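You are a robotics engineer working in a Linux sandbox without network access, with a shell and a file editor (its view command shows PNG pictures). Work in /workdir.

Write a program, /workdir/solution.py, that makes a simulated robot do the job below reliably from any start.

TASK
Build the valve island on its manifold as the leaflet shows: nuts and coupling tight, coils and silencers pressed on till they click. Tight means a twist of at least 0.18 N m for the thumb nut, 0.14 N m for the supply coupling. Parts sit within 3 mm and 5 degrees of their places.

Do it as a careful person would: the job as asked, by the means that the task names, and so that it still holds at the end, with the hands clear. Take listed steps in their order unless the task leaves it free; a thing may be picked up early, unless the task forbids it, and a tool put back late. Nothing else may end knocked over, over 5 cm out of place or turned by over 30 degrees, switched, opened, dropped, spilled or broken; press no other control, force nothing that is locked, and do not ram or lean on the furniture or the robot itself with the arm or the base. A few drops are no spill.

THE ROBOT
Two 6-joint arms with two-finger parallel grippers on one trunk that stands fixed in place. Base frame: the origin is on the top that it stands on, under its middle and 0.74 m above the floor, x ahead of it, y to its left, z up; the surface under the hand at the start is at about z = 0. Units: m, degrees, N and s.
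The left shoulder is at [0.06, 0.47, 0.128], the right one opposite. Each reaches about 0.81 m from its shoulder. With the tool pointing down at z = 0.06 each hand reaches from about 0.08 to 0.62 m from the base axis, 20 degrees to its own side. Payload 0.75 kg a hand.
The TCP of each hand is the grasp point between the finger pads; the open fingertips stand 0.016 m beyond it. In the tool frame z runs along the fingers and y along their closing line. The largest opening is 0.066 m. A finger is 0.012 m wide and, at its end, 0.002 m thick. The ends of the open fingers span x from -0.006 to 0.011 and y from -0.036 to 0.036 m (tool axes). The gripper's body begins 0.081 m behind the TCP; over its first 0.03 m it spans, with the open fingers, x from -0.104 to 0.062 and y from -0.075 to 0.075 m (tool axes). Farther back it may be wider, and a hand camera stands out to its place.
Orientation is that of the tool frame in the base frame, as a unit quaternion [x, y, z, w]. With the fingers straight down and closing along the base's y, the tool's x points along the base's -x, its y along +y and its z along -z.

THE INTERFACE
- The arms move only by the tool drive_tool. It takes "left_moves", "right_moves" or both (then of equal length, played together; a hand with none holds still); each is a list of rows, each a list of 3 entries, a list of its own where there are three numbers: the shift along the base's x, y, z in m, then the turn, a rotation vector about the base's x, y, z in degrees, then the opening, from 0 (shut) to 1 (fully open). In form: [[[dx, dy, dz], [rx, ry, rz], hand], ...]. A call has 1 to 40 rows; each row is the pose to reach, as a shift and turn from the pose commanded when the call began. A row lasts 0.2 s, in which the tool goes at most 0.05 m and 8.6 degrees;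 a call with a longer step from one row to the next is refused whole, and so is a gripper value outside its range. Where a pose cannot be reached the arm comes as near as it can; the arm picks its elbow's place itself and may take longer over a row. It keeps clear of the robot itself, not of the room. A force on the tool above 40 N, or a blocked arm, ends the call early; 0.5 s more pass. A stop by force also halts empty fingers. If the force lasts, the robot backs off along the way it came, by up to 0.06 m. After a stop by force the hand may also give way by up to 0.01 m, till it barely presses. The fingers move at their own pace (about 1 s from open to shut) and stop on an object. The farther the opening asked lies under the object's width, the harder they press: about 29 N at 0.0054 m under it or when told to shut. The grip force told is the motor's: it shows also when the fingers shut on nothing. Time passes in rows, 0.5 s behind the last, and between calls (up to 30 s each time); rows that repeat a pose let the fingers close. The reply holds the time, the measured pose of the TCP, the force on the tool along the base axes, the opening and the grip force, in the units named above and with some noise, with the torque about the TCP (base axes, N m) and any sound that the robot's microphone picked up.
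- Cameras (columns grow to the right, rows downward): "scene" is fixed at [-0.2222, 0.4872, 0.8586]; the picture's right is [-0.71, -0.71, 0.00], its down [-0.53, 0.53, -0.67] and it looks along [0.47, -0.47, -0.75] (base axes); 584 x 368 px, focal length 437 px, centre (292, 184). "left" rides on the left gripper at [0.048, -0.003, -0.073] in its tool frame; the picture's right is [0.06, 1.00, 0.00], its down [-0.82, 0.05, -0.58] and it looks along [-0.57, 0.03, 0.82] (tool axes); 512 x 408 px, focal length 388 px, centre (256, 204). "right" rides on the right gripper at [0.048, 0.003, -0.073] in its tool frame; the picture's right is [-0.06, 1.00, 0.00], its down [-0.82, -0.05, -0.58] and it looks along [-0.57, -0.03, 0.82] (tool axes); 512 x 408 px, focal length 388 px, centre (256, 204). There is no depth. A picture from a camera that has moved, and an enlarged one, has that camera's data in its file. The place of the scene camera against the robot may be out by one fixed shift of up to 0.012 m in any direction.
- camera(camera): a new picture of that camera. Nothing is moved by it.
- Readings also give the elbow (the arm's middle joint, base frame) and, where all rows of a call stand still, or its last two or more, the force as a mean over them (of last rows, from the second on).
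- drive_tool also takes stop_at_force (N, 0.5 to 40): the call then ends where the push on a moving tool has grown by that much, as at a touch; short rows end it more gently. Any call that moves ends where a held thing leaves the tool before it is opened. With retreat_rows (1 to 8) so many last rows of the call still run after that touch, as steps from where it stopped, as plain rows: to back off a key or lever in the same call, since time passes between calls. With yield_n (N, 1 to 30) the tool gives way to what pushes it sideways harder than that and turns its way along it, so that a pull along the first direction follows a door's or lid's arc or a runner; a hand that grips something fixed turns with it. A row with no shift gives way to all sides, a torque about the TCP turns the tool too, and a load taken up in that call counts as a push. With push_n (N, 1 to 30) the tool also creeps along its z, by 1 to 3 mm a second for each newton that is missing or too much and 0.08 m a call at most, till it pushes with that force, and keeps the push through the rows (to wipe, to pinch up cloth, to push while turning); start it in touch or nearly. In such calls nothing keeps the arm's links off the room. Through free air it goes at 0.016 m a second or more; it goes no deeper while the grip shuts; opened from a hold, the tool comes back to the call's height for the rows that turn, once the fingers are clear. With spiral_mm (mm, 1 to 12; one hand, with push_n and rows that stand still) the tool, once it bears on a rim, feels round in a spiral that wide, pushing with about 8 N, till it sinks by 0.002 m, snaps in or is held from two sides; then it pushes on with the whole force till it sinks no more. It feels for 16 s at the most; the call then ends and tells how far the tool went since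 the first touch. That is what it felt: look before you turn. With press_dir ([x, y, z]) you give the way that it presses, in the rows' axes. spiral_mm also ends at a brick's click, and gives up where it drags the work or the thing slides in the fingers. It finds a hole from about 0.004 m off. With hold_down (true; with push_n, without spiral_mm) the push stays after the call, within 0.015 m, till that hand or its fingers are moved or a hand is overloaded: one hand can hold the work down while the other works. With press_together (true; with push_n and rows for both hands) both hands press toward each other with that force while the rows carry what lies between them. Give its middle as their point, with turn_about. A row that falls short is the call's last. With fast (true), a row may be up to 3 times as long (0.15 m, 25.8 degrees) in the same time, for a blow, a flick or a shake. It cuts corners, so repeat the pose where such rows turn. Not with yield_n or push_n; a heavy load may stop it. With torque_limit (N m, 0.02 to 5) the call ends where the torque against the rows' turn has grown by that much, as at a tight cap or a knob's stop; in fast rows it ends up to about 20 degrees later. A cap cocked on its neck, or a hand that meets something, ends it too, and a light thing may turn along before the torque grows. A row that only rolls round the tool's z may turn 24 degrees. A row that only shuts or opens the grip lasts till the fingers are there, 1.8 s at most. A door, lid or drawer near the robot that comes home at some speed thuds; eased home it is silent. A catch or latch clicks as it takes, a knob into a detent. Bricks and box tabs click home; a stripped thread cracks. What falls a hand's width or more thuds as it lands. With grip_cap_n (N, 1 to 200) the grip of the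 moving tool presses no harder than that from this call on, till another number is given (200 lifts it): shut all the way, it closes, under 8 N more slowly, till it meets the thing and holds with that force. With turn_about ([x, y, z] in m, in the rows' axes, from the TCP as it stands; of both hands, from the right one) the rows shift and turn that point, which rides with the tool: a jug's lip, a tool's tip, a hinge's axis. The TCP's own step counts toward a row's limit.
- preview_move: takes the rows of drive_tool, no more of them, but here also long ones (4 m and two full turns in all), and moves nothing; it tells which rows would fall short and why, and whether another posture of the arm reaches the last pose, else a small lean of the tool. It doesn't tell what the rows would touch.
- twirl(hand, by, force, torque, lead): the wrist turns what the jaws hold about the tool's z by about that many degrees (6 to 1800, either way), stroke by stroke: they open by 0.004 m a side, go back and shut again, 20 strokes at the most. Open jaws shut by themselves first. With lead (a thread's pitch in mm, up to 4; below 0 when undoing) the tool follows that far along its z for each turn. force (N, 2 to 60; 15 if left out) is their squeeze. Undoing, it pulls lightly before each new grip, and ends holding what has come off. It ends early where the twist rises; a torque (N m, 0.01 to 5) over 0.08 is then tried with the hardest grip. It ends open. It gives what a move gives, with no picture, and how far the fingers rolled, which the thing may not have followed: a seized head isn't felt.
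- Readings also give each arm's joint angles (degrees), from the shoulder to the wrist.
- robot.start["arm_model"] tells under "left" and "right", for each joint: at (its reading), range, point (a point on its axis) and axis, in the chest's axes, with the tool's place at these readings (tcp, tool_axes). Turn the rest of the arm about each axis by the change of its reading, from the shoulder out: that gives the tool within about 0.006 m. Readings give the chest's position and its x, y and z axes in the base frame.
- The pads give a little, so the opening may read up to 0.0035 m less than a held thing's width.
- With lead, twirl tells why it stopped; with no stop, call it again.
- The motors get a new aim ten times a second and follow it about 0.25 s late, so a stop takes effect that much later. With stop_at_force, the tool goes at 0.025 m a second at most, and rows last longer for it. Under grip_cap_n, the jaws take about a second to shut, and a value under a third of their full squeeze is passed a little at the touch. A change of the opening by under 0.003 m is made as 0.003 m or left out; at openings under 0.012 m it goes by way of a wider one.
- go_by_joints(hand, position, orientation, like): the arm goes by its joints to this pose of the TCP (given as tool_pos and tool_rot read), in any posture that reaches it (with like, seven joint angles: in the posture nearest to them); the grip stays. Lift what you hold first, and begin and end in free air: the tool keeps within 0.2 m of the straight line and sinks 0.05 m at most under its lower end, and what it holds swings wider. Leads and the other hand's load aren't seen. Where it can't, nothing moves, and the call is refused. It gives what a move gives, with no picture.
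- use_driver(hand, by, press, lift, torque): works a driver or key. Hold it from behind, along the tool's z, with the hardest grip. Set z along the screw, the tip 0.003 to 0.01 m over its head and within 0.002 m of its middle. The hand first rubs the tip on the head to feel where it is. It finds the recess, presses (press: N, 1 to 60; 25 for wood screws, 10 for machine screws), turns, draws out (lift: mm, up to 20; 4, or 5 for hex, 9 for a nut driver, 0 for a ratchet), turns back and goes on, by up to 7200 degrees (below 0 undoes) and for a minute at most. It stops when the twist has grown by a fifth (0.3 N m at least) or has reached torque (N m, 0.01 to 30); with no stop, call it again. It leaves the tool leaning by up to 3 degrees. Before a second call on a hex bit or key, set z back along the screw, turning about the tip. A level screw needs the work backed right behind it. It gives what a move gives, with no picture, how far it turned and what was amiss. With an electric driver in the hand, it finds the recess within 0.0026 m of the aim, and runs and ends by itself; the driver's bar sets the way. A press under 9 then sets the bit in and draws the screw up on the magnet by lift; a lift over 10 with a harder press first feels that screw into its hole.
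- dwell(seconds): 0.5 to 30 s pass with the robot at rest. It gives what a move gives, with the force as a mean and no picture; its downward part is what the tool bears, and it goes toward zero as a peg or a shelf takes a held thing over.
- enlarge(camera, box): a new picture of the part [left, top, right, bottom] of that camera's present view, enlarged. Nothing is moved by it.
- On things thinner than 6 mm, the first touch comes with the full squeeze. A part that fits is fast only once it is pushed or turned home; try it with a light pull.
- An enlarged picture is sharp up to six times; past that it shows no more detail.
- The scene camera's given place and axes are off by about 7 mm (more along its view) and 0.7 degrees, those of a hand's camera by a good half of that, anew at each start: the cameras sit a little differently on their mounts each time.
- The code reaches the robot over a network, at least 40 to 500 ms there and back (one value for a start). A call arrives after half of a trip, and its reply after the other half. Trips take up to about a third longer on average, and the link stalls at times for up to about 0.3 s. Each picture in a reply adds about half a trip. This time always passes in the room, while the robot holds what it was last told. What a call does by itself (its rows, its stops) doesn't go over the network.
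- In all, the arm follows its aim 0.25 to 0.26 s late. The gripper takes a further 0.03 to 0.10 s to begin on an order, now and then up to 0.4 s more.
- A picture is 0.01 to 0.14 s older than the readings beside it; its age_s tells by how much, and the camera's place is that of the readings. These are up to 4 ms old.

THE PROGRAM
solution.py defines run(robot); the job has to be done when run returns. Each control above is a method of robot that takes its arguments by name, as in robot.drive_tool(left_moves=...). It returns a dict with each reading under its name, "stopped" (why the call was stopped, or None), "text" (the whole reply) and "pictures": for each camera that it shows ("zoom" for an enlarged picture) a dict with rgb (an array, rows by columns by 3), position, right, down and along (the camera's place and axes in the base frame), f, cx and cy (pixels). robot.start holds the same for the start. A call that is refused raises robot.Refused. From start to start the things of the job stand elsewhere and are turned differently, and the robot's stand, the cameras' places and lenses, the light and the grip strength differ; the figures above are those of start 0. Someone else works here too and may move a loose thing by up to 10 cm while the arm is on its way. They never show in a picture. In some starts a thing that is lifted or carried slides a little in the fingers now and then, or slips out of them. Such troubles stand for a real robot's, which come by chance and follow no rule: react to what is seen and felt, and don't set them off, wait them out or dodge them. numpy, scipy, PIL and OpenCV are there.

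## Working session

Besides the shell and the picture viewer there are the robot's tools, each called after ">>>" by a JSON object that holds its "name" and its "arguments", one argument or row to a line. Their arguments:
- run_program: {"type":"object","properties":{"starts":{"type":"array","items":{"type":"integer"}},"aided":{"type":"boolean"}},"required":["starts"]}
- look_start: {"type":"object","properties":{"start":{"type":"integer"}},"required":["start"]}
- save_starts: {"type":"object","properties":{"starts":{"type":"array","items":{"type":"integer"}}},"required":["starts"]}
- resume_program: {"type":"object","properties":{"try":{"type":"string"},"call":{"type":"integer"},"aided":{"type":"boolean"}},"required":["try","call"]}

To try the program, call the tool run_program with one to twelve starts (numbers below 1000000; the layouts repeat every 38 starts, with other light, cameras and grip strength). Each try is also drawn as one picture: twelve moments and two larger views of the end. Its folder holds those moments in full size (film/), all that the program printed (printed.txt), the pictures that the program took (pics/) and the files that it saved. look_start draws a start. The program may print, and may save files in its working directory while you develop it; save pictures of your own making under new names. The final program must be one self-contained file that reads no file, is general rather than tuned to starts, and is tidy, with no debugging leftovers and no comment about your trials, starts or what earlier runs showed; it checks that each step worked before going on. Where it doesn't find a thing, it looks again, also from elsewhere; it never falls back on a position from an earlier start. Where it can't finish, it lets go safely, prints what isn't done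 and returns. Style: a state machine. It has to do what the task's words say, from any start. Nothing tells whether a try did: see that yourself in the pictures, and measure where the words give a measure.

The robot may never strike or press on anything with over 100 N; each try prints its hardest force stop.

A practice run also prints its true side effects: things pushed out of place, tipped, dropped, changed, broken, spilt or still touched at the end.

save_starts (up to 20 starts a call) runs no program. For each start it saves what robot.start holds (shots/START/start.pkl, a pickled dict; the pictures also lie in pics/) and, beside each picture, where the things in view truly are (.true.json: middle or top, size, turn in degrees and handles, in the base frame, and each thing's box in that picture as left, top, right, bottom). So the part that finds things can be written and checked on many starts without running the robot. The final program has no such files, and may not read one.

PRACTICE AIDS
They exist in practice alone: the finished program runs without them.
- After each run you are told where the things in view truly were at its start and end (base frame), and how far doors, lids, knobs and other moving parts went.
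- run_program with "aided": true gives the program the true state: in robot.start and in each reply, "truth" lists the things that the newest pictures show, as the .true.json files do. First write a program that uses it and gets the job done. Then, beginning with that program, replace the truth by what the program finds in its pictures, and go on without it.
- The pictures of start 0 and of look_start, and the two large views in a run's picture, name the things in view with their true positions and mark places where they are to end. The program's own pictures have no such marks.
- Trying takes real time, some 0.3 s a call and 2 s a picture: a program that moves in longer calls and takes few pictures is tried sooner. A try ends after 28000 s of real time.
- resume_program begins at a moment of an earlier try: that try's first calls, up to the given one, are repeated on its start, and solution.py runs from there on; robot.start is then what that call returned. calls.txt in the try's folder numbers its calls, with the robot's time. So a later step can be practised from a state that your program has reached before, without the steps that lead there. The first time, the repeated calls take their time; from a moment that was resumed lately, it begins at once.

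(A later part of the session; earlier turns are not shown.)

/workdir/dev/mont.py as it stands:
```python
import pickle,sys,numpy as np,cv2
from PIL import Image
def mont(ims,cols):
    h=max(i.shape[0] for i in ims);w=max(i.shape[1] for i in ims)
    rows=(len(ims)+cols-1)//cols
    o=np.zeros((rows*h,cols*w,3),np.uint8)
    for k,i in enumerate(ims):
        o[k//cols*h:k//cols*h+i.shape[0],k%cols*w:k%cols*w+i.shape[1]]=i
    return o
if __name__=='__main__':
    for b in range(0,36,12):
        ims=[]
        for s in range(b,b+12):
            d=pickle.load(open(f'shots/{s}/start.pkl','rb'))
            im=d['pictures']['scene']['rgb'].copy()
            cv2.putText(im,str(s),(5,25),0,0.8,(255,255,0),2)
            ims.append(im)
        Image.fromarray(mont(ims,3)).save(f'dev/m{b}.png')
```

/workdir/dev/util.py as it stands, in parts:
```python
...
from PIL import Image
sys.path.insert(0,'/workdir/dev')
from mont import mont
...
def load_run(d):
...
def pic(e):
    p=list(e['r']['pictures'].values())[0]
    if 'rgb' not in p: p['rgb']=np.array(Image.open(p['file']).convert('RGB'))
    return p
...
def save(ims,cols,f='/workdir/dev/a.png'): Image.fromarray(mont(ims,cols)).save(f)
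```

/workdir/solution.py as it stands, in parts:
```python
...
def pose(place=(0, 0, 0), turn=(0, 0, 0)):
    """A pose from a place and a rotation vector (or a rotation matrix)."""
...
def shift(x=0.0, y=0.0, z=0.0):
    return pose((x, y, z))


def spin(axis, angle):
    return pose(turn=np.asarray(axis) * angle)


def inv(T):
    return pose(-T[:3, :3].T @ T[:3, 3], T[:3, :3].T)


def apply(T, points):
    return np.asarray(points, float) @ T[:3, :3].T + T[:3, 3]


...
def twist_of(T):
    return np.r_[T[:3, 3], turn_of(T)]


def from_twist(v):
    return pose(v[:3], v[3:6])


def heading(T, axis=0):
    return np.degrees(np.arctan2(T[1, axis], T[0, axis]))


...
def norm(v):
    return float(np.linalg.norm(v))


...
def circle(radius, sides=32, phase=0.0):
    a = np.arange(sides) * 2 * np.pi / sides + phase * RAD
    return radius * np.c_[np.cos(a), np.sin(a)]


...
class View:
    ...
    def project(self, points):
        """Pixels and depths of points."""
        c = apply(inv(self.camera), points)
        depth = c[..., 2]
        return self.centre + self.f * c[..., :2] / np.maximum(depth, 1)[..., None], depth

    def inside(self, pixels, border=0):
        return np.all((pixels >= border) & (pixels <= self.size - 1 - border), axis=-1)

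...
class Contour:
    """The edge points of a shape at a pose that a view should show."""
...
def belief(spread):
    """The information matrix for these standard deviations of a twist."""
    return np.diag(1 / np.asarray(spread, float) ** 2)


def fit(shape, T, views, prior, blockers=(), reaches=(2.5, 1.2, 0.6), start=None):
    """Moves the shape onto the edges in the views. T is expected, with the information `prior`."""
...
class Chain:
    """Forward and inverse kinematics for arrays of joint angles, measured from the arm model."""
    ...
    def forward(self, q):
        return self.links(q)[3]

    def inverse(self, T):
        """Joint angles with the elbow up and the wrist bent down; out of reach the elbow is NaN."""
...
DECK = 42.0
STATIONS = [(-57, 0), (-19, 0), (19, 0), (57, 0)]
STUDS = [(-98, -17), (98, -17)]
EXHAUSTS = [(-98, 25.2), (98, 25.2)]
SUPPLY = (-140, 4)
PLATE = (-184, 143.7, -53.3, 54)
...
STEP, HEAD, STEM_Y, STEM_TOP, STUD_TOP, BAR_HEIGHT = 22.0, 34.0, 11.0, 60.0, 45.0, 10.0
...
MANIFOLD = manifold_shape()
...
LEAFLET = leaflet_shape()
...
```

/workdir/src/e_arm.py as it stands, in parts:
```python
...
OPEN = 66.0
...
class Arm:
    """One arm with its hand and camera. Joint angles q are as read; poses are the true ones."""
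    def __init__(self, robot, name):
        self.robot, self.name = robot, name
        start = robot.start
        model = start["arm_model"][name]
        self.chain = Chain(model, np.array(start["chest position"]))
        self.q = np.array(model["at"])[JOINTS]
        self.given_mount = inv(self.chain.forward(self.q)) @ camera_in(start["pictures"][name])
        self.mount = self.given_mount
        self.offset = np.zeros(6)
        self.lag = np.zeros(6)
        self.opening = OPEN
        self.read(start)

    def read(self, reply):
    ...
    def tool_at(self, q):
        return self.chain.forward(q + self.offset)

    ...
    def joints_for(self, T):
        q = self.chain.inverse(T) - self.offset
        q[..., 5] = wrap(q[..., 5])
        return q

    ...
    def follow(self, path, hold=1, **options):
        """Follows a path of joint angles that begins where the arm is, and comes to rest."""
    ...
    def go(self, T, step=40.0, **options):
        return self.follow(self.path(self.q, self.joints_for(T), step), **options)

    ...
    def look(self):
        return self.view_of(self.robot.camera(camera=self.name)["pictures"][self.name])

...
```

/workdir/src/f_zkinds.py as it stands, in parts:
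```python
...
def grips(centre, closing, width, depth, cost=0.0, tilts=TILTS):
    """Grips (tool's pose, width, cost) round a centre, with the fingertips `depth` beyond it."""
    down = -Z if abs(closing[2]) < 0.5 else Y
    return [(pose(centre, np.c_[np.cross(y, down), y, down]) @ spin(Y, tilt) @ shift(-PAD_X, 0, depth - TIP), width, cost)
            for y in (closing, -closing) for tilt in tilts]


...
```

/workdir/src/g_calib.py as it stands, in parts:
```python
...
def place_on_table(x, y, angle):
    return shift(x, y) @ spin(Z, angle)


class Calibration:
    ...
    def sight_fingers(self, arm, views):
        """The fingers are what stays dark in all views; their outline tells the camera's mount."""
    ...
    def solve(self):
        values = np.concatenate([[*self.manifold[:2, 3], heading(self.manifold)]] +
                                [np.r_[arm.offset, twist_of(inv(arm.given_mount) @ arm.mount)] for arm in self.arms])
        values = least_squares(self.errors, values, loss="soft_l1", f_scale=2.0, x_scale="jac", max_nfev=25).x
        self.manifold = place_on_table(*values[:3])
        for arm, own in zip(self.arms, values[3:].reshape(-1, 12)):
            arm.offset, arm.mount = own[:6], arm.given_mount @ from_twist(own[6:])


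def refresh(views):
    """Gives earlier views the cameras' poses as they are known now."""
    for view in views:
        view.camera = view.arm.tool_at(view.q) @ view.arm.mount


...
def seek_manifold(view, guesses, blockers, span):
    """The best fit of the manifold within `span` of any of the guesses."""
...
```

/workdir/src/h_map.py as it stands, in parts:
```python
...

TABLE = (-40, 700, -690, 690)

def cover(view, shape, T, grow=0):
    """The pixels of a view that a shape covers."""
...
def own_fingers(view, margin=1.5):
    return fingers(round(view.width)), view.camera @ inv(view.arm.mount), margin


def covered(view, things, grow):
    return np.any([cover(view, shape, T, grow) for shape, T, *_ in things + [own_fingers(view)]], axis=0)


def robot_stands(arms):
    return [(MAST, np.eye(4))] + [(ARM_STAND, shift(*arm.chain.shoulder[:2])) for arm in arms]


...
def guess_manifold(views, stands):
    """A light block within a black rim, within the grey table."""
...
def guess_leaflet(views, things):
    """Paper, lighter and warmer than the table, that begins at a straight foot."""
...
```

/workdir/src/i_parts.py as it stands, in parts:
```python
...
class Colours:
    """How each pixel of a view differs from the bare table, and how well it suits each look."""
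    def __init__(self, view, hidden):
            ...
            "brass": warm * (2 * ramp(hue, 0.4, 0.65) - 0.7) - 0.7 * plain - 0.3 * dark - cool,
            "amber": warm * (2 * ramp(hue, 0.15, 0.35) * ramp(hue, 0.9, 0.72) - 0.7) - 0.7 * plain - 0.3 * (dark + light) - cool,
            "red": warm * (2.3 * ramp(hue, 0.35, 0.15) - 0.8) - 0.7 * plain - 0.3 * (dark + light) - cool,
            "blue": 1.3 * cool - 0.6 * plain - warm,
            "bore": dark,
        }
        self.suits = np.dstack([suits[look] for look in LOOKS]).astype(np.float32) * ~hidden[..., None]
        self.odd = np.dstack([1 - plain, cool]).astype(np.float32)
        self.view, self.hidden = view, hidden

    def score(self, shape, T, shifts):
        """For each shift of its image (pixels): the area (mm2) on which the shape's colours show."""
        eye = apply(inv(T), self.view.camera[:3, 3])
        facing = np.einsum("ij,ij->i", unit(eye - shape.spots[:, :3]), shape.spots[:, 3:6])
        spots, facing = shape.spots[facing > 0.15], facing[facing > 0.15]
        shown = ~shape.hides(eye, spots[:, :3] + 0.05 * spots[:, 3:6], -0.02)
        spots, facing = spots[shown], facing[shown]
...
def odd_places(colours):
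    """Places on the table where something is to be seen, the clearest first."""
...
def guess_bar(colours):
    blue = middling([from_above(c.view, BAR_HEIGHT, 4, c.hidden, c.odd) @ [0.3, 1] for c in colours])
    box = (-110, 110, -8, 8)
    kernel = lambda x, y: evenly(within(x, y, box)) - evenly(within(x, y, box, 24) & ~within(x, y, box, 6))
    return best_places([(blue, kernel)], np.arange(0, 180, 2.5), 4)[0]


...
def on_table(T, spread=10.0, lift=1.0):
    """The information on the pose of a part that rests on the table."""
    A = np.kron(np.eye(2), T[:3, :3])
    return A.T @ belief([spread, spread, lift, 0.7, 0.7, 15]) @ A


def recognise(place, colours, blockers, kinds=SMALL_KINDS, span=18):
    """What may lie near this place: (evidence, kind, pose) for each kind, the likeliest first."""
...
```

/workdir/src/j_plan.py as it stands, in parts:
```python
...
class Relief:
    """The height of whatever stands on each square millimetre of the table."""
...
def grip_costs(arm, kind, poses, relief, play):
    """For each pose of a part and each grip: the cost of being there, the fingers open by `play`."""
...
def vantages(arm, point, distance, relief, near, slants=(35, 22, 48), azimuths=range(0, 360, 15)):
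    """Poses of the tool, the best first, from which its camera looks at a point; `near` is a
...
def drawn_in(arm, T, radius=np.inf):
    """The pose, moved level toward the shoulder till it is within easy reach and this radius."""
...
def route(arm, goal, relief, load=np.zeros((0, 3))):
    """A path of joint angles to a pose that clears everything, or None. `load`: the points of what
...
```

```bash
cd /workdir && python3 - <<'EOF'
s=open('/workdir/src/e_arm.py').read()
s=s.replace('''        self.lag = np.zeros(6)
        self.opening = OPEN''','''        self.drift = np.eye(4)    # what the last close look added to the calibration
        self.lag = np.zeros(6)
        self.opening = OPEN''')
s=s.replace("return self.chain.forward(q + self.offset)","return self.drift @ self.chain.forward(q + self.offset)")
s=s.replace("q = self.chain.inverse(T) - self.offset","q = self.chain.inverse(inv(self.drift) @ T) - self.offset")
open('/workdir/src/e_arm.py','w').write(s)
s=open('/workdir/src/g_calib.py').read()
s=s.replace('''            arm.offset, arm.mount = own[:6], arm.given_mount @ from_twist(own[6:])''','''            arm.offset, arm.mount, arm.drift = own[:6], arm.given_mount @ from_twist(own[6:]), np.eye(4)''')
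open('/workdir/src/g_calib.py','w').write(s)
s=open('/workdir/src/h_map.py').read()
s=s.replace("TABLE = (-40, 700, -690, 690)","TABLE = (-40, 680, -660, 660)")
open('/workdir/src/h_map.py','w').write(s)
s=open('/workdir/src/i_parts.py').read()
s=s.replace('''        self.view, self.hidden = view, hidden
''','''        self.view, self.hidden = view, hidden

    def share_seen(self, place, radius=24):
        """How much of the table round a place the view shows."""
        pixels, depth = self.view.project(np.c_[place + np.vstack([circle(radius, 12), circle(radius / 3, 6)]), np.full(18, 10)])
        column, row = np.clip(pixels, 0, self.view.size - 1).astype(int).T
        return (self.view.inside(pixels) & (depth > 30) & ~self.hidden[row, column]).mean()
''')
open('/workdir/src/i_parts.py','w').write(s)
EOF
cat > src/k_scene.py <<'EOF'


# ---------------------------------------------------------------------------------------------
# What is known of the table: the seats on the manifold in the leaflet's order, and the parts.
# ---------------------------------------------------------------------------------------------

class Trouble(Exception):
    """A step did not go as it should."""


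class Seat:
    """A part's place on the manifold; what it slides onto stands `entry` above that place."""

    def __init__(self, name, kind, place, height, entry):
        self.name, self.kind, self.entry = name, kind, entry
        self.local = shift(*place, DECK + height)
        self.filled = self.done = False


def leaflet_steps():
    order = [SILVER, RED, BLANK, SILVER]
    seats = [Seat(f"{kind.name} on station {k + 1}", kind, STATIONS[k], 0, 8.2) for k, kind in enumerate(order)]
    seats.append(Seat("clamp bar", BAR, (0, STUDS[0][1]), STEP, STUD_TOP - STEP))
    seats += [Seat(f"thumb nut {k + 1}", NUT, place, STEP + BAR_HEIGHT, STUD_TOP - STEP - BAR_HEIGHT) for k, place in enumerate(STUDS)]
    seats += [Seat(f"coil on station {k + 1}", COIL, (STATIONS[k][0], STEM_Y), HEAD, STEM_TOP - HEAD)
              for k, kind in enumerate(order) if kind is not BLANK]
    seats += [Seat(f"silencer {k + 1}", SILENCER, place, 0, 9.65) for k, place in enumerate(EXHAUSTS)]
    return seats + [Seat("supply coupling", COUPLING, SUPPLY, 0, 8.85)]


class Part:
    """A loose part, with the evidence that it is of this kind and lies so."""

    def __init__(self, evidence, kind, T):
        self.evidence, self.kind, self.T = evidence, kind, T

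    @property
    def place(self):
        return apply(self.T, self.kind.shape.middle)[:2]


class Scene:
    def __init__(self, arms):
        self.arms = arms
        self.calibration = Calibration(arms)
        self.leaflet = None
        self.seats = leaflet_steps()
        self.loose = []

    @property
    def manifold(self):
        return self.calibration.manifold

    def fitted(self, but=None):
        return [(seat.kind.shape, self.manifold @ seat.local) for seat in self.seats if seat.filled and seat is not but]

    def fixtures(self, but=None):
        return robot_stands(self.arms) + [(MANIFOLD, self.manifold), (LEAFLET, self.leaflet)] + self.fitted(but)

    def things(self, but=None):
        return self.fixtures(but) + [(part.kind.shape, part.T) for part in self.loose if part is not but]

    def relief(self, but=None):
        return Relief(self.things(but))

    def blockers(self, view):
        return [own_fingers(view)] + [(shape, T, 1.5) for shape, T in [(MANIFOLD, self.manifold)] + self.fitted()]

    def colours(self, view):
        return Colours(view, covered(view, self.fixtures(), 4))

    def missing(self, kind):
        needed = sum(seat.kind is kind and not seat.filled for seat in self.seats)
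        return needed - sum(part.kind is kind for part in self.loose)


def settled(kind, T):
    """The pose, laid flat on the table in the nearest way that the part can lie."""
    rest = max(kind.rests, key=lambda rest: rest[2, :3] @ T[2, :3])
    turn = T[:3, :3] @ rest[:3, :3].T
    angle = np.degrees(np.arctan2(turn[1, 0] - turn[0, 1], turn[0, 0] + turn[1, 1]))
    return place_on_table(*apply(T, kind.shape.middle)[:2], angle) @ rest
EOF
cat > src/l_look.py <<'EOF'


# ---------------------------------------------------------------------------------------------
# Looking round: the survey of the table, and close looks.
# ---------------------------------------------------------------------------------------------

# The camera's distance from the shoulder, its bearing toward the middle, the tool's angle from upright.
SURVEY = [(260, -10, 147), (400, 0, 140), (250, 25, 147), (400, 25, 135), (400, 48, 128), (420, 65, 140), (400, 80, 147), (250, 70, 147)]


def overlook(arm, radius, bearing, tilt, height=420):
    T = spin(Z, arm.chain.hand * bearing) @ spin(Y, tilt) @ spin(Z, arm.chain.hand * 168)
    camera = arm.chain.shoulder * [1, 1, 0] + apply(spin(Z, arm.chain.hand * bearing), [radius, 0, height])
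    return pose(camera - T[:3, :3] @ arm.mount[:3, 3], T[:3, :3])


class Eyes:
    def __init__(self, scene):
        self.scene = scene
        self.busy = None

    def travel(self, arm, goals, relief=None, load=np.zeros((0, 3))):
        """Takes the arm to the first of the goals to which there is a clear way."""
        if self.busy not in (None, arm):
            self.park()
        self.busy = arm
        relief = relief or self.scene.relief()
        for goal in goals[:12]:
            path = route(arm, goal, relief, load)
            if path is not None:
                stop = arm.follow(path)
                if stop:
                    raise Trouble(f"the {arm.name} arm was stopped: {stop}")
                return
        raise Trouble(f"no clear way for the {arm.name} arm")

    def park(self):
        if self.busy:
            self.travel(self.busy, [overlook(self.busy, *SURVEY[0])])
            self.busy = None

    def look_at(self, arm, point, distance, near=None, **options):
        relief = self.scene.relief()
        arm.drift, arm.opening = np.eye(4), OPEN
        self.travel(arm, vantages(arm, point, distance, relief, arm.q if near is None else near, **options), relief)
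        return arm.look()

    def survey(self):
        arms, views = self.scene.arms, []
        for arm in arms:
            arm.go(drawn_in(arm, shift(z=45) @ arm.tool, 380))
        arms[1].go(overlook(arms[1], *SURVEY[0]))
        for arm in arms:
            for stop in SURVEY:
                arm.go(overlook(arm, *stop))
                views.append(arm.look())
            arm.go(overlook(arm, *SURVEY[0]))
        return views

    def find_manifold(self, views):
        calibration, arms = self.scene.calibration, self.scene.arms
        for arm in arms:
            calibration.sight_fingers(arm, [view for view in views if view.arm is arm])
        refresh(views)

        def shown(view, T):
            return Contour(MANIFOLD, T, view, [own_fingers(view)]).weight.sum()

        middle = shift((PLATE[0] + PLATE[1]) / 2)
        guess = guess_manifold(views, robot_stands(arms))
        best = [view for arm in arms for view in sorted((v for v in views if v.arm is arm), key=lambda v: -shown(v, guess))[:2]]
        ways = [[seek_manifold(view, [guess @ middle @ spin(Z, end + angle) @ inv(middle) for angle in range(-12, 13, 3)],
                               [own_fingers(view)], 70) for view in best] for end in (0, 180)]
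        fits = max(ways, key=lambda fits: sum(f.amount for f in fits))
        for view, found in zip(best, fits):
            if found.quality > 0.6:
                calibration.sight_manifold(view, found)
        T = max(fits, key=lambda f: f.amount).T
        calibration.manifold = place_on_table(*T[:2, 3], heading(T))
        calibration.solve()
        refresh(views)
        calibration.sightings = []
        for view in views:
            if shown(view, calibration.manifold) > 50:
                self.sight_manifold(view, 16)
        calibration.solve()
        refresh(views)

    def sight_manifold(self, view, span):
        found = seek_manifold(view, [self.scene.manifold], [own_fingers(view)], span)
        note('sighting', view.arm.name, found.quality, found.amount, twist_of(inv(self.scene.manifold) @ found.T))
        if found.quality > 0.6:
            self.scene.calibration.sight_manifold(view, found)

    def find_leaflet(self, views):
        guess = guess_leaflet(views, robot_stands(self.scene.arms) + [(MANIFOLD, self.scene.manifold)])
        T = fit(LEAFLET, guess, views, belief([10, 10, 1, 0.1, 0.1, 3]), (), (12, 8, 5)).T
        self.scene.leaflet = place_on_table(*T[:2, 3], heading(T))

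    def calibrate_close(self, views):
        for arm in self.scene.arms[::-1]:
            ends = apply(self.scene.manifold, [(x, 0, DECK) for x in (-98, 70)])
            point = min(ends, key=lambda end: norm(end - arm.chain.shoulder))
            for azimuth in (0, 90, 180, 270):
                try:
                    view = self.look_at(arm, point, 190, azimuths=range(azimuth - 30, azimuth + 31, 15))
                except Trouble as trouble:
                    note(trouble)
                    continue
                self.sight_manifold(view, 10)
                self.scene.calibration.solve()
        refresh(views)

    def take_stock(self, views):
        scene = self.scene
        colours = [scene.colours(view) for view in views]
        bar = guess_bar(colours)
        scene.loose = [Part(100, BAR, bar)]
        for c in colours:
            c.hidden |= cover(c.view, BAR.shape, bar, 7)
        doubtful = []
        for place in odd_places(colours)[:24]:
            best = sorted(colours, key=lambda c: -c.share_seen(place) - norm(c.view.camera[:2, 3] - place) / 4000)[:2]
            best = [c for c in best if c.share_seen(place) > 0.5]
            if best and all(norm(part.place - place) > 20 for part in scene.loose[1:]):
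                first, second = recognise(place, best, scene.blockers)[:2]
                part = Part(first[0], first[1], settled(*first[1:]))
                note('stock', place, [(k.name, round(s)) for s, k, _ in (first, second)])
                if first[0] > 45 and first[0] > 1.6 * second[0]:
                    scene.loose.append(part)
                else:
                    doubtful.append(part)
        while doubtful and any(scene.missing(kind) > 0 for kind in SMALL_KINDS):
            part = max(doubtful, key=lambda part: part.evidence * (1 if scene.missing(part.kind) > 0 else 0.4))
            doubtful.remove(part)
            if any(norm(other.place - part.place) < 20 for other in scene.loose[1:]):
                continue
            arm = min(scene.arms, key=lambda arm: norm(arm.chain.shoulder[:2] - part.place) - 100 * (arm is self.busy))
            try:
                view = self.look_at(arm, np.r_[part.place, 12], 200)
            except Trouble as trouble:
                note(trouble)
                continue
            found = recognise(part.place, [scene.colours(view)], scene.blockers)
            note('close', part.place, [(k.name, round(s)) for s, k, _ in found[:3]])
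            keep('close', place=part.place, camera=view.camera)
            score, kind, T = found[0]
            if score > 25 and scene.missing(kind) > 0:
                scene.loose.append(Part(score, kind, settled(kind, T)))

    def check_part(self, arm, part, near):
        """Looks at a loose part from close by; tells whether it is there, and notes how it lies."""
        scene = self.scene
        point = np.r_[part.place, 12]
        view = self.look_at(arm, point, 260 if part.kind is BAR else 160, near)
        colours = scene.colours(view)
        found = recognise(part.place, [colours], scene.blockers, [BAR] if part.kind is BAR else SMALL_KINDS, 14)
        score, kind, T = found[0]
        close = fit(kind.shape, T, [view], on_table(T, lift=3), scene.blockers(view), (2.5, 1.2, 0.6))
        flat = settled(kind, close.T)
        lift = (apply(close.T, kind.shape.middle) - apply(flat, kind.shape.middle))[2]
        note('check', part.kind.name, [(k.name, round(s)) for s, k, _ in found[:3]], close.quality, lift, twist_of(inv(part.T) @ flat))
        keep('check', kind=kind.name, T=close.T, camera=view.camera)
        if kind is not part.kind or score < 20:
            return False
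        arm.drift = shift(z=-lift)
        part.T = flat
        return True
EOF
cat > dev/shim.py <<'EOF'


import pickle, time, traceback
class LogRobot:
    def __init__(s,robot):
        s._r=robot; s.Refused=robot.Refused; s.start=robot.start; s._log=[]; s._rec('start',{},robot.start,0); s._notes=open('notes.txt','w')
    def _rec(s,name,kw,r,dt):
        e={k:v for k,v in r.items() if k!='pictures'}
        e['pictures']={c:{k:v for k,v in p.items() if k!='rgb'} for c,p in r.get('pictures',{}).items()}
        s._log.append(dict(name=name,kw=kw,r=e,dt=dt,extra=[]))
    def __getattr__(s,name):
        f=getattr(s._r,name)
        def call(**kw):
            t=time.time(); r=f(**kw); s._rec(name,kw,r,time.time()-t); return r
        return call
    def _save(s):
        pickle.dump(s._log,open('log.pkl','wb')); s._notes.flush()
LOG=[None]
def _fmt(x):
    if isinstance(x,(float,np.floating)): return '%.2f'%x
    if isinstance(x,(list,tuple)): return '('+' '.join(_fmt(y) for y in x)+')'
    if isinstance(x,np.ndarray): return '['+' '.join(_fmt(y) for y in x)+']'
    return str(x)
def note(*a):
    print(len(LOG[0]._log)-1+BASE[0],*[_fmt(x) for x in a],file=LOG[0]._notes)
def keep(tag,**d): LOG[0]._log[-1]['extra'].append((tag,d))
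BASE=[0]
_KINDS={k.name:k for k in SMALL_KINDS+[BAR]}
def snapshot(eyes,tag=''):
    sc=eyes.scene; cal=sc.calibration
    d=dict(call=len(LOG[0]._log)-1+BASE[0],busy=eyes.busy and eyes.busy.name,manifold=cal.manifold,leaflet=sc.leaflet,
      arms={a.name:{k:v for k,v in vars(a).items() if k not in('robot','chain','reply')} for a in sc.arms},
      chains={a.name:vars(a.chain) for a in sc.arms},
      fs={a.name:v for a,v in cal.finger_sightings.items()},sight=[(s[0].name,)+s[1:] for s in cal.sightings],
      seats=[{k:v for k,v in vars(s).items() if k!='kind'} for s in sc.seats],
      loose=[dict(vars(p),kind=p.kind.name) for p in sc.loose])
    pickle.dump(d,open('snap_%d.pkl'%d['call'],'wb')); note('SNAP',tag); LOG[0]._save()
def restore(robot,d):
    arms=[]
    for n,v in d['arms'].items():
        a=Arm.__new__(Arm); vars(a).update(v); a.robot=robot; a.chain=Chain.__new__(Chain); vars(a.chain).update(d['chains'][n]); arms.append(a)
    A={a.name:a for a in arms}; sc=Scene(arms); cal=sc.calibration
    cal.manifold=d['manifold']; sc.leaflet=d['leaflet']; cal.finger_sightings={A[n]:v for n,v in d['fs'].items()}; cal.sightings=[(A[s[0]],)+s[1:] for s in d['sight']]
    for s,v in zip(sc.seats,d['seats']): vars(s).update({k:x for k,x in v.items() if k not in('local','entry','name')})
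    for v in d['loose']:
        p=Part(v['evidence'],_KINDS[v['kind']],v['T']); vars(p).update({k:x for k,x in v.items() if k!='kind'}); sc.loose.append(p)
    BASE[0]=d['call']
    return sc,A.get(d['busy'])
_run=run
def run(robot):
    LOG[0]=r=LogRobot(robot)
    try: _run(r)
    except Exception:
        print(traceback.format_exc()[-1200:])
    finally: r._save()
EOF
cat > build.sh <<'EOF'
#!/bin/bash
# usage: build.sh [experiment file] [snapshot.pkl] -> development build
cd /workdir
{ cat $(ls src/*.py) $1
  if [ -n "$2" ]; then python3 -c "
import base64,zlib;print('import base64,zlib,pickle\nSNAP=pickle.loads(zlib.decompress(base64.b64decode(%r)))'%base64.b64encode(zlib.compress(open('$2','rb').read())))"; else echo "SNAP=None"; fi
  cat dev/shim.py; } > solution.py
python3 -c "import ast;ast.parse(open('solution.py').read())"
EOF
cat > dev/e11.py <<'EOF'


def run(robot):
    scene=Scene([Arm(robot,h) for h in('left','right')]); eyes=Eyes(scene)
    views=eyes.survey(); eyes.find_manifold(views); eyes.find_leaflet(views)
    note([a.offset for a in scene.arms],twist_of(scene.manifold))
    eyes.calibrate_close(views)
    note([a.offset for a in scene.arms],twist_of(scene.manifold))
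    eyes.take_stock(views)
    note('missing',[(k.name,scene.missing(k)) for k in SMALL_KINDS if scene.missing(k)])
    snapshot(eyes,'stock')
    for part in sorted(scene.loose,key=lambda p:-p.place[1]):
        R=scene.relief(part)
        cs=[grip_costs(a,part.kind,part.T[None],R,14)[0] for a in scene.arms]
        k=int(np.argmin([c.min() for c in cs])); a=scene.arms[k]
        try: eyes.check_part(a,part,a.joints_for(part.T@part.kind.grips[np.argmin(cs[k])]) if np.isfinite(cs[k].min()) else a.q)
        except Trouble as t: note(t)
    snapshot(eyes,'checked')
EOF
./build.sh dev/e11.py
```

```text
(no output)
```

>>> {"name": "run_program", "arguments": {
  "starts": [0,6,12,14],
  "aided": true
}}

```text
start 0: the program ran to its end; ended at 375 s after 115 calls; force stops 0; side effects: none; picture: runs/018_start0/film.png
truly, at the start (base frame, m): silver air valve middle [0.202, 0.279, 0.03], turned 173.0 degrees; red air valve middle [0.282, 0.197, 0.03], turned 130.0 degrees; silver air valve middle [0.132, -0.086, 0.03], turned -121.0 degrees; blanking block middle [0.432, 0.22, 0.015], turned -137.0 degrees; clamp bar middle [0.301, 0.395, 0.005], turned -156.0 degrees; thumb nut middle [0.458, 0.155, 0.008], turned -27.0 degrees; thumb nut middle [0.423, 0.052, 0.008], turned -139.0 degrees; solenoid coil middle [0.404, -0.064, 0.014], turned -114.0 degrees; solenoid coil middle [0.443, -0.256, 0.014], turned -73.0 degrees; solenoid coil middle [0.387, -0.316, 0.014], turned -163.0 degrees; exhaust silencer middle [0.431, -0.395, 0.009], turned -20.0 degrees; exhaust silencer middle [0.235, -0.524, 0.009], turned -95.0 degrees; supply coupling middle [0.185, -0.179, 0.012], turned -45.0 degrees; leaflet middle [0.593, -0.107, 0.133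], turned -86.0 degrees
truly, at the end (base frame, m): silver air valve middle [0.202, 0.279, 0.03], turned 173.0 degrees; red air valve middle [0.282, 0.197, 0.03], turned 130.0 degrees; silver air valve middle [0.132, -0.086, 0.03], turned -121.0 degrees; blanking block middle [0.432, 0.22, 0.015], turned -137.0 degrees; clamp bar middle [0.301, 0.395, 0.005], turned -156.0 degrees; thumb nut middle [0.458, 0.155, 0.008], turned -27.0 degrees; thumb nut middle [0.423, 0.052, 0.008], turned -139.0 degrees; solenoid coil middle [0.404, -0.064, 0.014], turned -114.0 degrees; solenoid coil middle [0.443, -0.256, 0.014], turned -73.0 degrees; solenoid coil middle [0.387, -0.316, 0.014], turned -163.0 degrees; exhaust silencer middle [0.431, -0.395, 0.009], turned -20.0 degrees; exhaust silencer middle [0.235, -0.524, 0.009], turned -95.0 degrees; supply coupling middle [0.185, -0.179, 0.012], turned -45.0 degrees

start 6: the program ran to its end; ended at 404 s after 112 calls; force stops 0; side effects: none; picture: runs/018_start6/film.png
truly, at the start (base frame, m): silver air valve middle [0.163, 0.124, 0.03], turned -180.0 degrees; red air valve middle [0.134, 0.224, 0.03], turned -25.0 degrees; silver air valve middle [0.11, 0.047, 0.03], turned -17.0 degrees; blanking block middle [0.303, 0.269, 0.015], turned 30.0 degrees; clamp bar middle [0.335, 0.466, 0.005], turned 108.0 degrees; thumb nut middle [0.389, 0.305, 0.008], turned -7.0 degrees; thumb nut middle [0.398, 0.136, 0.008], turned 0.0 degrees; solenoid coil middle [0.325, -0.2, 0.014], turned -112.0 degrees; solenoid coil middle [0.359, -0.255, 0.014], turned -67.0 degrees; solenoid coil middle [0.38, -0.022, 0.014], turned -148.0 degrees; exhaust silencer middle [0.078, -0.327, 0.009],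 turned -16.0 degrees; exhaust silencer middle [0.385, -0.16, 0.009], turned -2.0 degrees; supply coupling middle [0.159, -0.142, 0.012], turned 55.0 degrees; leaflet middle [0.57, -0.01, 0.133], turned -81.0 degrees
truly, at the end (base frame, m): silver air valve middle [0.163, 0.124, 0.03], turned -180.0 degrees; red air valve middle [0.134, 0.224, 0.03], turned -25.0 degrees; silver air valve middle [0.11, 0.047, 0.03], turned -17.0 degrees; blanking block middle [0.303, 0.269, 0.015], turned 30.0 degrees; clamp bar middle [0.335, 0.466, 0.005], turned 108.0 degrees; thumb nut middle [0.389, 0.305, 0.008], turned -7.0 degrees; thumb nut middle [0.398, 0.136, 0.008], turned 0.0 degrees; solenoid coil middle [0.325, -0.2, 0.014], turned -112.0 degrees; solenoid coil middle [0.359, -0.255, 0.014], turned -67.0 degrees; solenoid coil middle [0.38, -0.022, 0.014], turned -148.0 degrees; exhaust silencer middle [0.078, -0.327, 0.009], turned -16.0 degrees; exhaust silencer middle [0.385, -0.16, 0.009], turned -2.0 degrees

start 12: the program ran to its end; ended at 354 s after 104 calls; force stops 0; side effects: none; picture: runs/018_start12/film.png
truly, at the start (base frame, m): silver air valve middle [0.143, 0.175, 0.03], turned -50.0 degrees; red air valve middle [0.244, 0.349, 0.03], turned 5.0 degrees; silver air valve middle [0.383, -0.063, 0.03], turned 31.0 degrees; blanking block middle [0.536, 0.237, 0.015], turned 104.0 degrees; clamp bar middle [0.38, 0.27, 0.005], turned 1.0 degrees; thumb nut middle [0.391, 0.443, 0.008], turned -145.0 degrees; thumb nut middle [0.398, 0.021, 0.008], turned 57.0 degrees; solenoid coil middle [0.211, -0.504, 0.014], turned 172.0 degrees; solenoid coil middle [0.281, -0.272, 0.014], turned 29.0 degrees; solenoid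 coil middle [0.174, -0.158, 0.014], turned 101.0 degrees; exhaust silencer middle [0.178, -0.225, 0.009], turned 55.0 degrees; exhaust silencer middle [0.235, -0.228, 0.009], turned 157.0 degrees; supply coupling middle [0.11, -0.284, 0.012], turned 137.0 degrees; leaflet middle [0.548, -0.081, 0.133], turned -85.0 degrees
truly, at the end (base frame, m): silver air valve middle [0.143, 0.175, 0.03], turned -50.0 degrees; red air valve middle [0.244, 0.349, 0.03], turned 5.0 degrees; silver air valve middle [0.383, -0.063, 0.03], turned 31.0 degrees; blanking block middle [0.536, 0.237, 0.015], turned 104.0 degrees; clamp bar middle [0.38, 0.27, 0.005], turned 1.0 degrees; thumb nut middle [0.391, 0.443, 0.008], turned -145.0 degrees; thumb nut middle [0.398, 0.021, 0.008], turned 57.0 degrees; solenoid coil middle [0.225, -0.584, 0.014], turned 172.0 degrees; solenoid coil middle [0.281, -0.272, 0.014], turned 29.0 degrees; solenoid coil middle [0.174, -0.158, 0.014], turned 101.0 degrees; exhaust silencer middle [0.178, -0.225, 0.009], turned 55.0 degrees; exhaust silencer middle [0.235, -0.228, 0.009], turned 157.0 degrees; supply coupling middle [0.11, -0.284, 0.012], turned 137.0 degrees

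start 14: the program ran to its end; ended at 425 s after 120 calls; force stops 0; side effects: none; picture: runs/018_start14/film.png
truly, at the start (base frame, m): silver air valve middle [0.412, 0.352, 0.03], turned -77.0 degrees; red air valve middle [0.282, 0.241, 0.03], turned -119.0 degrees; silver air valve middle [0.265, 0.357, 0.03], turned -113.0 degrees; blanking block middle [0.432, 0.208, 0.015], turned 49.0 degrees; clamp bar middle [0.34, 0.265, 0.005], turned -88.0 degrees; thumb nut middle [0.132, -0.074, 0.008], turned 97.0 degrees; solenoid coil middle [0.124, -0.233, 0.014], turned 26.0 degrees; solenoid coil middle [0.423, -0.345, 0.014], turned -18.0 degrees; solenoid coil middle [0.421, -0.241, 0.014], turned 138.0 degrees; exhaust silencer middle [0.337, -0.237, 0.009], turned -76.0 degrees; exhaust silencer middle [0.324, -0.33, 0.009], turned -97.0 degrees; supply coupling middle [0.415, -0.13, 0.012], turned 2.0 degrees; leaflet middle [0.596, -0.047, 0.133], turned -90.0 degrees
truly, at the end (base frame, m): silver air valve middle [0.412, 0.352, 0.03], turned -77.0 degrees; red air valve middle [0.282, 0.241, 0.03], turned -119.0 degrees; silver air valve middle [0.265, 0.357, 0.03], turned -113.0 degrees; blanking block middle [0.432, 0.208, 0.015], turned 49.0 degrees; clamp bar middle [0.34, 0.265, 0.005], turned -88.0 degrees; thumb nut middle [0.132, -0.074, 0.008], turned 97.0 degrees; thumb nut middle [0.047, 0.11, 0.008], turned -14.0 degrees; solenoid coil middle [0.124, -0.233, 0.014], turned 26.0 degrees; solenoid coil middle [0.423, -0.345, 0.014], turned -18.0 degrees; solenoid coil middle [0.421, -0.241, 0.014], turned 138.0 degrees; exhaust silencer middle [0.337, -0.237, 0.009], turned -76.0 degrees; exhaust silencer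 middle [0.324, -0.33, 0.009], turned -97.0 degrees; supply coupling middle [0.415, -0.13, 0.012], turned 2.0 degrees; leaflet middle [0.596, -0.047, 0.133], turned -90.0 degrees
```

```bash
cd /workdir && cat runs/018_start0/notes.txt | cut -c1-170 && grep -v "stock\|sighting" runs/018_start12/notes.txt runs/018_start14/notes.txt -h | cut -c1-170
```

```text
37 sighting left 0.78 32.32 [5.75 4.56 6.32 0.99 -0.56 -0.18]
37 sighting left 0.82 109.21 [4.19 0.81 5.09 0.68 -0.48 -0.29]
37 sighting left 0.82 164.97 [0.02 0.06 -0.10 0.06 0.22 0.03]
37 sighting left 0.83 78.36 [-4.22 0.25 -4.00 -0.01 0.59 0.21]
37 sighting right 0.64 73.82 [-8.11 -5.86 0.99 0.92 0.54 -0.10]
37 sighting right 0.71 123.93 [-0.46 0.51 0.87 1.14 -0.45 -0.16]
37 sighting right 0.70 183.17 [0.52 -0.12 -0.68 0.34 -0.10 0.18]
37 sighting right 0.74 111.43 [1.91 0.44 -3.73 0.26 -0.65 0.07]
37 sighting right 0.78 73.42 [-2.41 -3.60 -6.37 -0.41 0.27 0.42]
37 ([-1.57 -0.40 0.58 3.48 -1.52 1.94] [-0.95 0.15 -0.55 3.67 -1.54 -0.49]) [301.61 -68.40 0.00 0.00 0.00 -89.80]
39 sighting right 0.68 158.15 [-1.08 -0.94 0.95 1.36 -0.61 0.50]
41 sighting right 0.67 151.19 [0.55 0.16 0.76 1.05 -0.88 0.32]
44 sighting right 0.74 144.73 [0.54 0.16 -0.31 0.36 -0.36 -0.23]
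46 sighting right 0.71 170.36 [-0.94 1.57 -0.35 0.67 -0.39 0.04]
51 sighting left 0.77 212.56 [2.36 3.37 0.89 1.54 -0.28 0.05]
54 sighting left 0.73 180.81 [1.44 1.84 1.05 0.93 0.70 0.27]
56 sighting left 0.74 162.88 [0.96 0.92 0.37 1.21 0.42 0.18]
58 sighting left 0.81 177.28 [0.90 1.06 -0.36 0.62 0.31 0.08]
58 ([-1.69 -0.58 0.94 3.88 -1.76 1.56] [-1.13 0.05 -0.22 3.86 -1.79 -0.63]) [302.27 -68.83 0.00 0.00 0.00 -89.83]
58 stock [428.00 225.00] ((blanking block 99) (coil 40))
58 stock [410.00 -66.00] ((coil 110) (blanking block 46))
58 stock [146.00 -96.00] ((silver valve 81) (blanking block 45))
58 stock [449.00 -258.00] ((coil 84) (blanking block 32))
58 stock [395.00 -321.00] ((coil 88) (silencer 31))
58 stock [278.00 186.00] ((red valve 42) (supply coupling 27))
58 stock [434.00 -393.00] ((silencer 87) (supply coupling 17))
58 stock [428.00 54.00] ((thumb nut 37) (silencer 35))
58 stock [677.00 657.00] ((supply coupling -6) (blanking block -23))
58 stock [242.00 -519.00] ((silencer 87) (supply coupling 19))
58 stock [506.00 657.00] ((blanking block 43) (coil 17))
58 stock [212.00 297.00] ((silver valve 49) (supply coupling 38))
58 stock [464.00 153.00] ((thumb nut 62) (silencer 46))
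58 stock [584.00 -333.00] ((blanking block 35) (supply coupling 2))
58 stock [200.00 258.00] ((silver valve 44) (coil 36))
58 stock [617.00 657.00] ((blanking block 44) (silver valve 19))
58 stock [203.00 -165.00] ((supply coupling 25) (coil 24))
58 stock [65.00 -15.00] ((blanking block 8) (supply coupling 7))
58 stock [143.00 642.00] ((supply coupling -8) (blanking block -11))
60 close [462.05 155.68] ((thumb nut 66) (silencer 28) (supply coupling 0))
62 close [205.75 278.33] ((coil 68) (silver valve 64) (blanking block 62))
64 close [207.09 278.40] ((blanking block 85) (coil 74) (silver valve 60))
66 close [286.10 196.55] ((red valve 84) (blanking block 37) (coil 22))
68 close [427.90 52.09] ((thumb nut 54) (silencer 20) (supply coupling -2))
72 close [192.64 -176.76] ((supply coupling 14) (coil 9) (silencer 5))
75 close [611.23 673.23] ((blanking block 60) (silver valve 14) (coil 7))
77 close [504.68 671.77] ((blanking block 57) (coil 9) (supply coupling 2))
80 close [590.25 -334.95] ((blanking block 41) (coil 5) (supply coupling -5))
82 close [63.82 -6.76] ((blanking block 6) (supply coupling 3) (silver valve 0))
85 close [676.22 652.61] ((blanking block 37) (coil 4) (supply coupling 0))
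87 close [148.59 636.98] ((blanking block 31) (supply coupling 3) (silencer -2))
87 missing ((silver valve 1) (supply coupling 1))
87 SNAP stock
89 check clamp bar ((clamp bar 268)) 0.69 -6.76 [-18.14 -3.09 0.00 0.00 0.00 -0.61]
91 check blanking block ((blanking block 110) (coil 31) (red valve 30)) 0.76 -2.21 [-0.59 -1.87 0.00 0.00 0.00 1.47]
93 check red valve ((red valve 119) (blanking block 35) (coil 33)) 0.77 -1.86 [0.33 3.40 0.00 0.00 0.00 0.19]
95 check thumb nut ((thumb nut 70) (silencer 35) (supply coupling 7)) 0.75 -1.52 [1.04 -0.08 0.00 0.00 0.00 -14.93]
98 check thumb nut ((thumb nut 67) (silencer 31) (coil 4)) 0.76 1.12 [2.34 -1.71 0.00 0.00 0.00 -1.61]
102 check coil ((coil 108) (blanking block 30) (silver valve 15)) 0.81 -2.83 [0.81 2.62 0.00 0.00 0.00 0.58]
104 check silver valve ((silver valve 85) (red valve 40) (blanking block 34)) 0.68 -4.12 [-0.96 2.08 0.00 0.00 0.00 0.43]
107 check coil ((coil 111) (blanking block 42) (silencer 22)) 0.66 -2.26 [-0.51 -0.11 0.00 0.00 0.00 0.23]
110 check coil ((coil 111) (blanking block 47) (red valve 22)) 0.83 -2.48 [-0.96 2.80 0.00 0.00 0.00 0.45]
113 check silencer ((silencer 83) (thumb nut 13) (supply coupling 6)) 0.81 -2.03 [-0.15 1.30 2.49 -1.09 0.00 -0.06]
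115 check silencer ((silencer 79) (thumb nut 7) (coil 3)) 0.82 -1.58 [0.14 2.27 -2.37 -0.14 -0.00 -0.01]
115 SNAP checked
37 ([1.48 0.01 0.48 -2.80 -1.22 0.67] [-2.03 0.78 -0.49 4.16 1.62 -2.14]) [292.01 -70.11 0.00 -0.00 -0.00 -90.57]
59 ([1.47 0.42 -0.34 -2.78 -0.53 0.71] [-1.89 0.28 0.25 4.18 1.16 -2.12]) [292.25 -70.05 0.00 -0.00 -0.00 -90.61]
63 close [503.54 -308.90] ((blanking block 36) (supply coupling 2) (silver valve -7))
65 close [550.89 -315.83] ((blanking block 43) (coil 4) (supply coupling -5))
67 close [391.07 6.30] ((thumb nut 39) (supply coupling 13) (silencer 12))
70 close [386.86 435.36] ((thumb nut 66) (silencer 15) (supply coupling -1))
70 missing ()
72 check thumb nut ((thumb nut 73) (silencer 29) (supply coupling 1)) 0.78 -1.17 [-1.68 0.18 0.00 0.00 0.00 -9.94]
74 check red valve ((red valve 129) (blanking block 41) (silver valve 32)) 0.80 -1.83 [0.30 1.68 0.00 0.00 0.00 0.15]
76 check clamp bar ((clamp bar 357)) 0.88 -1.37 [1.62 0.25 0.00 0.00 0.00 0.85]
78 check blanking block ((blanking block 134) (silver valve 29) (coil 29)) 0.84 -2.72 [-0.58 -1.83 0.00 0.00 0.00 0.47]
81 check silver valve ((silver valve 66) (red valve 47) (blanking block 46)) 0.64 -1.88 [0.17 2.98 0.00 0.00 0.00 -0.78]
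84 check thumb nut ((thumb nut 59) (silencer 35) (coil 7)) 0.74 -2.79 [3.11 1.65 0.00 0.00 0.00 -4.62]
87 check silver valve ((silver valve 51) (blanking block 43) (coil 38)) 0.59 -3.61 [0.57 1.25 0.00 0.00 0.00 -0.68]
90 check coil ((coil 97) (silencer 11) (supply coupling 8)) 0.80 -2.97 [0.25 -1.51 0.00 0.00 0.00 -1.16]
92 check silencer ((silencer 71) (thumb nut 13) (coil 3)) 0.76 -3.86 [-0.10 -2.69 1.70 1.50 0.00 0.09]
96 check silencer ((silencer 83) (coil 18) (supply coupling 12)) 0.85 -3.90 [0.16 -0.33 -2.69 0.07 0.00 0.00]
99 check coil ((coil 89) (blanking block 36) (silencer 15)) 0.80 -3.10 [0.83 -1.75 0.00 0.00 0.00 -0.68]
102 check supply coupling ((supply coupling 42) (silencer 11) (blanking block -7)) 0.71 -0.30 [0.00 -1.64 -1.70 -1.61 0.00 0.00]
104 check coil ((supply coupling -14) (silencer -16) (thumb nut -17)) 0.20 -0.15 [17.46 -3.49 11.73 -21.54 94.77 66.04]
104 SNAP checked
37 ([0.37 0.22 0.68 -3.61 0.58 -4.14] [2.48 0.77 -0.31 -3.94 -2.95 -3.59]) [297.28 -66.22 0.00 0.00 0.00 -88.85]
58 ([0.27 0.52 -0.04 -3.37 1.44 -4.31] [2.74 1.32 -1.03 -4.11 -2.33 -3.33]) [297.94 -64.61 0.00 0.00 0.00 -88.82]
60 close [407.17 358.31] ((silver valve 81) (red valve 42) (blanking block 42))
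64 close [134.37 -72.51] ((thumb nut 61) (silencer 19) (supply coupling 11))
67 close [259.32 361.74] ((silver valve 74) (blanking block 37) (red valve 33))
70 close [417.23 -124.98] ((supply coupling 14) (blanking block -2) (silencer -6))
73 close [600.33 680.59] ((blanking block 59) (coil 13) (silver valve 11))
76 close [555.99 -258.96] ((blanking block 29) (supply coupling -2) (coil -11))
78 close [179.37 -501.88] ((supply coupling -6) (blanking block -6) (thumb nut -9))
80 close [110.94 -558.00] ((supply coupling -6) (silencer -11) (silver valve -18))
83 close [683.82 659.80] ((blanking block 18) (silver valve 7) (supply coupling 0))
86 close [203.52 -660.37] ((thumb nut -16) (silencer -21) (supply coupling -26))
89 close [161.14 611.13] ((supply coupling -11) (thumb nut -15) (silencer -21))
91 close [163.61 433.47] ((supply coupling -1) (silencer -8) (thumb nut -12))
91 missing ((supply coupling 1))
93 check silver valve ((silver valve 78) (blanking block 51) (red valve 41)) 0.65 -3.58 [-3.09 1.98 0.00 0.00 0.00 0.01]
95 check silver valve ((silver valve 74) (blanking block 36) (red valve 30)) 0.64 -4.42 [2.71 1.05 0.00 0.00 0.00 -1.04]
97 check clamp bar ((clamp bar 48)) 0.19 -0.47 [4.77 0.89 0.00 0.00 0.00 6.29]
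99 check red valve ((red valve 115) (coil 21) (blanking block 20)) 0.74 -3.58 [-3.32 3.35 0.00 0.00 0.00 0.71]
101 check blanking block ((blanking block 123) (coil 31) (silver valve 18)) 0.77 -4.65 [1.69 -3.00 0.00 0.00 0.00 1.32]
104 check thumb nut ((thumb nut 68) (silencer 27) (coil 0)) 0.77 -2.51 [0.98 4.15 0.00 0.00 0.00 0.73]
109 check thumb nut ((supply coupling 18) (thumb nut 11) (silencer 1)) 0.32 -8.90 [-6.36 -11.64 13.55 -51.07 79.10 51.07]
112 check coil ((coil 94) (silencer 11) (silver valve 10)) 0.80 -1.43 [0.05 -2.01 0.00 0.00 0.00 0.81]
114 check coil ((coil 81) (silencer 28) (blanking block 5)) 0.76 -5.43 [-2.98 -2.41 0.00 0.00 0.00 -1.31]
116 check silencer ((silencer 50) (thumb nut 8) (supply coupling 7)) 0.66 -4.37 [0.15 1.24 -2.48 0.59 -0.00 0.04]
118 check silencer ((silencer 76) (thumb nut 10) (coil 1)) 0.81 -3.71 [0.13 0.71 -2.21 -0.17 -0.00 -0.01]
120 check coil ((coil 103) (blanking block 25) (supply coupling 12)) 0.81 -4.94 [-0.08 1.51 0.00 0.00 0.00 1.09]
120 SNAP checked
```

```bash
cd /workdir && cat > dev/pp.py <<'EOF'
# pp.py cols scale run:call run:call ... -> dev/a.png (pictures by call number)
import sys,glob,numpy as np,cv2,pickle
sys.path.insert(0,'/workdir/dev')
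from util import *
cols=int(sys.argv[1]); sc=float(sys.argv[2]); ims=[]; cache={}
for a in sys.argv[3:]:
    r,cs=a.split(':'); d=glob.glob(f'/workdir/runs/{r.replace("_","_start")}')[0]
    if d not in cache: cache[d]=load_run(d)
    for c in cs.split(','):
        L=cache[d]; i=int(c)-L[0].get('base',0)
        while not L[i]['r']['pictures']: i-=1
        im=pic(L[i])['rgb']; im=cv2.resize(im,None,fx=sc,fy=sc,interpolation=cv2.INTER_AREA if sc<1 else cv2.INTER_CUBIC)
        cv2.putText(im,f'{r}:{c}',(3,14),0,0.5,(255,0,255),1); ims.append(im)
save(ims,cols)
EOF
python3 dev/pp.py 4 0.8 018_0:62,64,72,89,75,80 018_12:87,102 018_14:70,97,109,95
```

```text
(no output)
```

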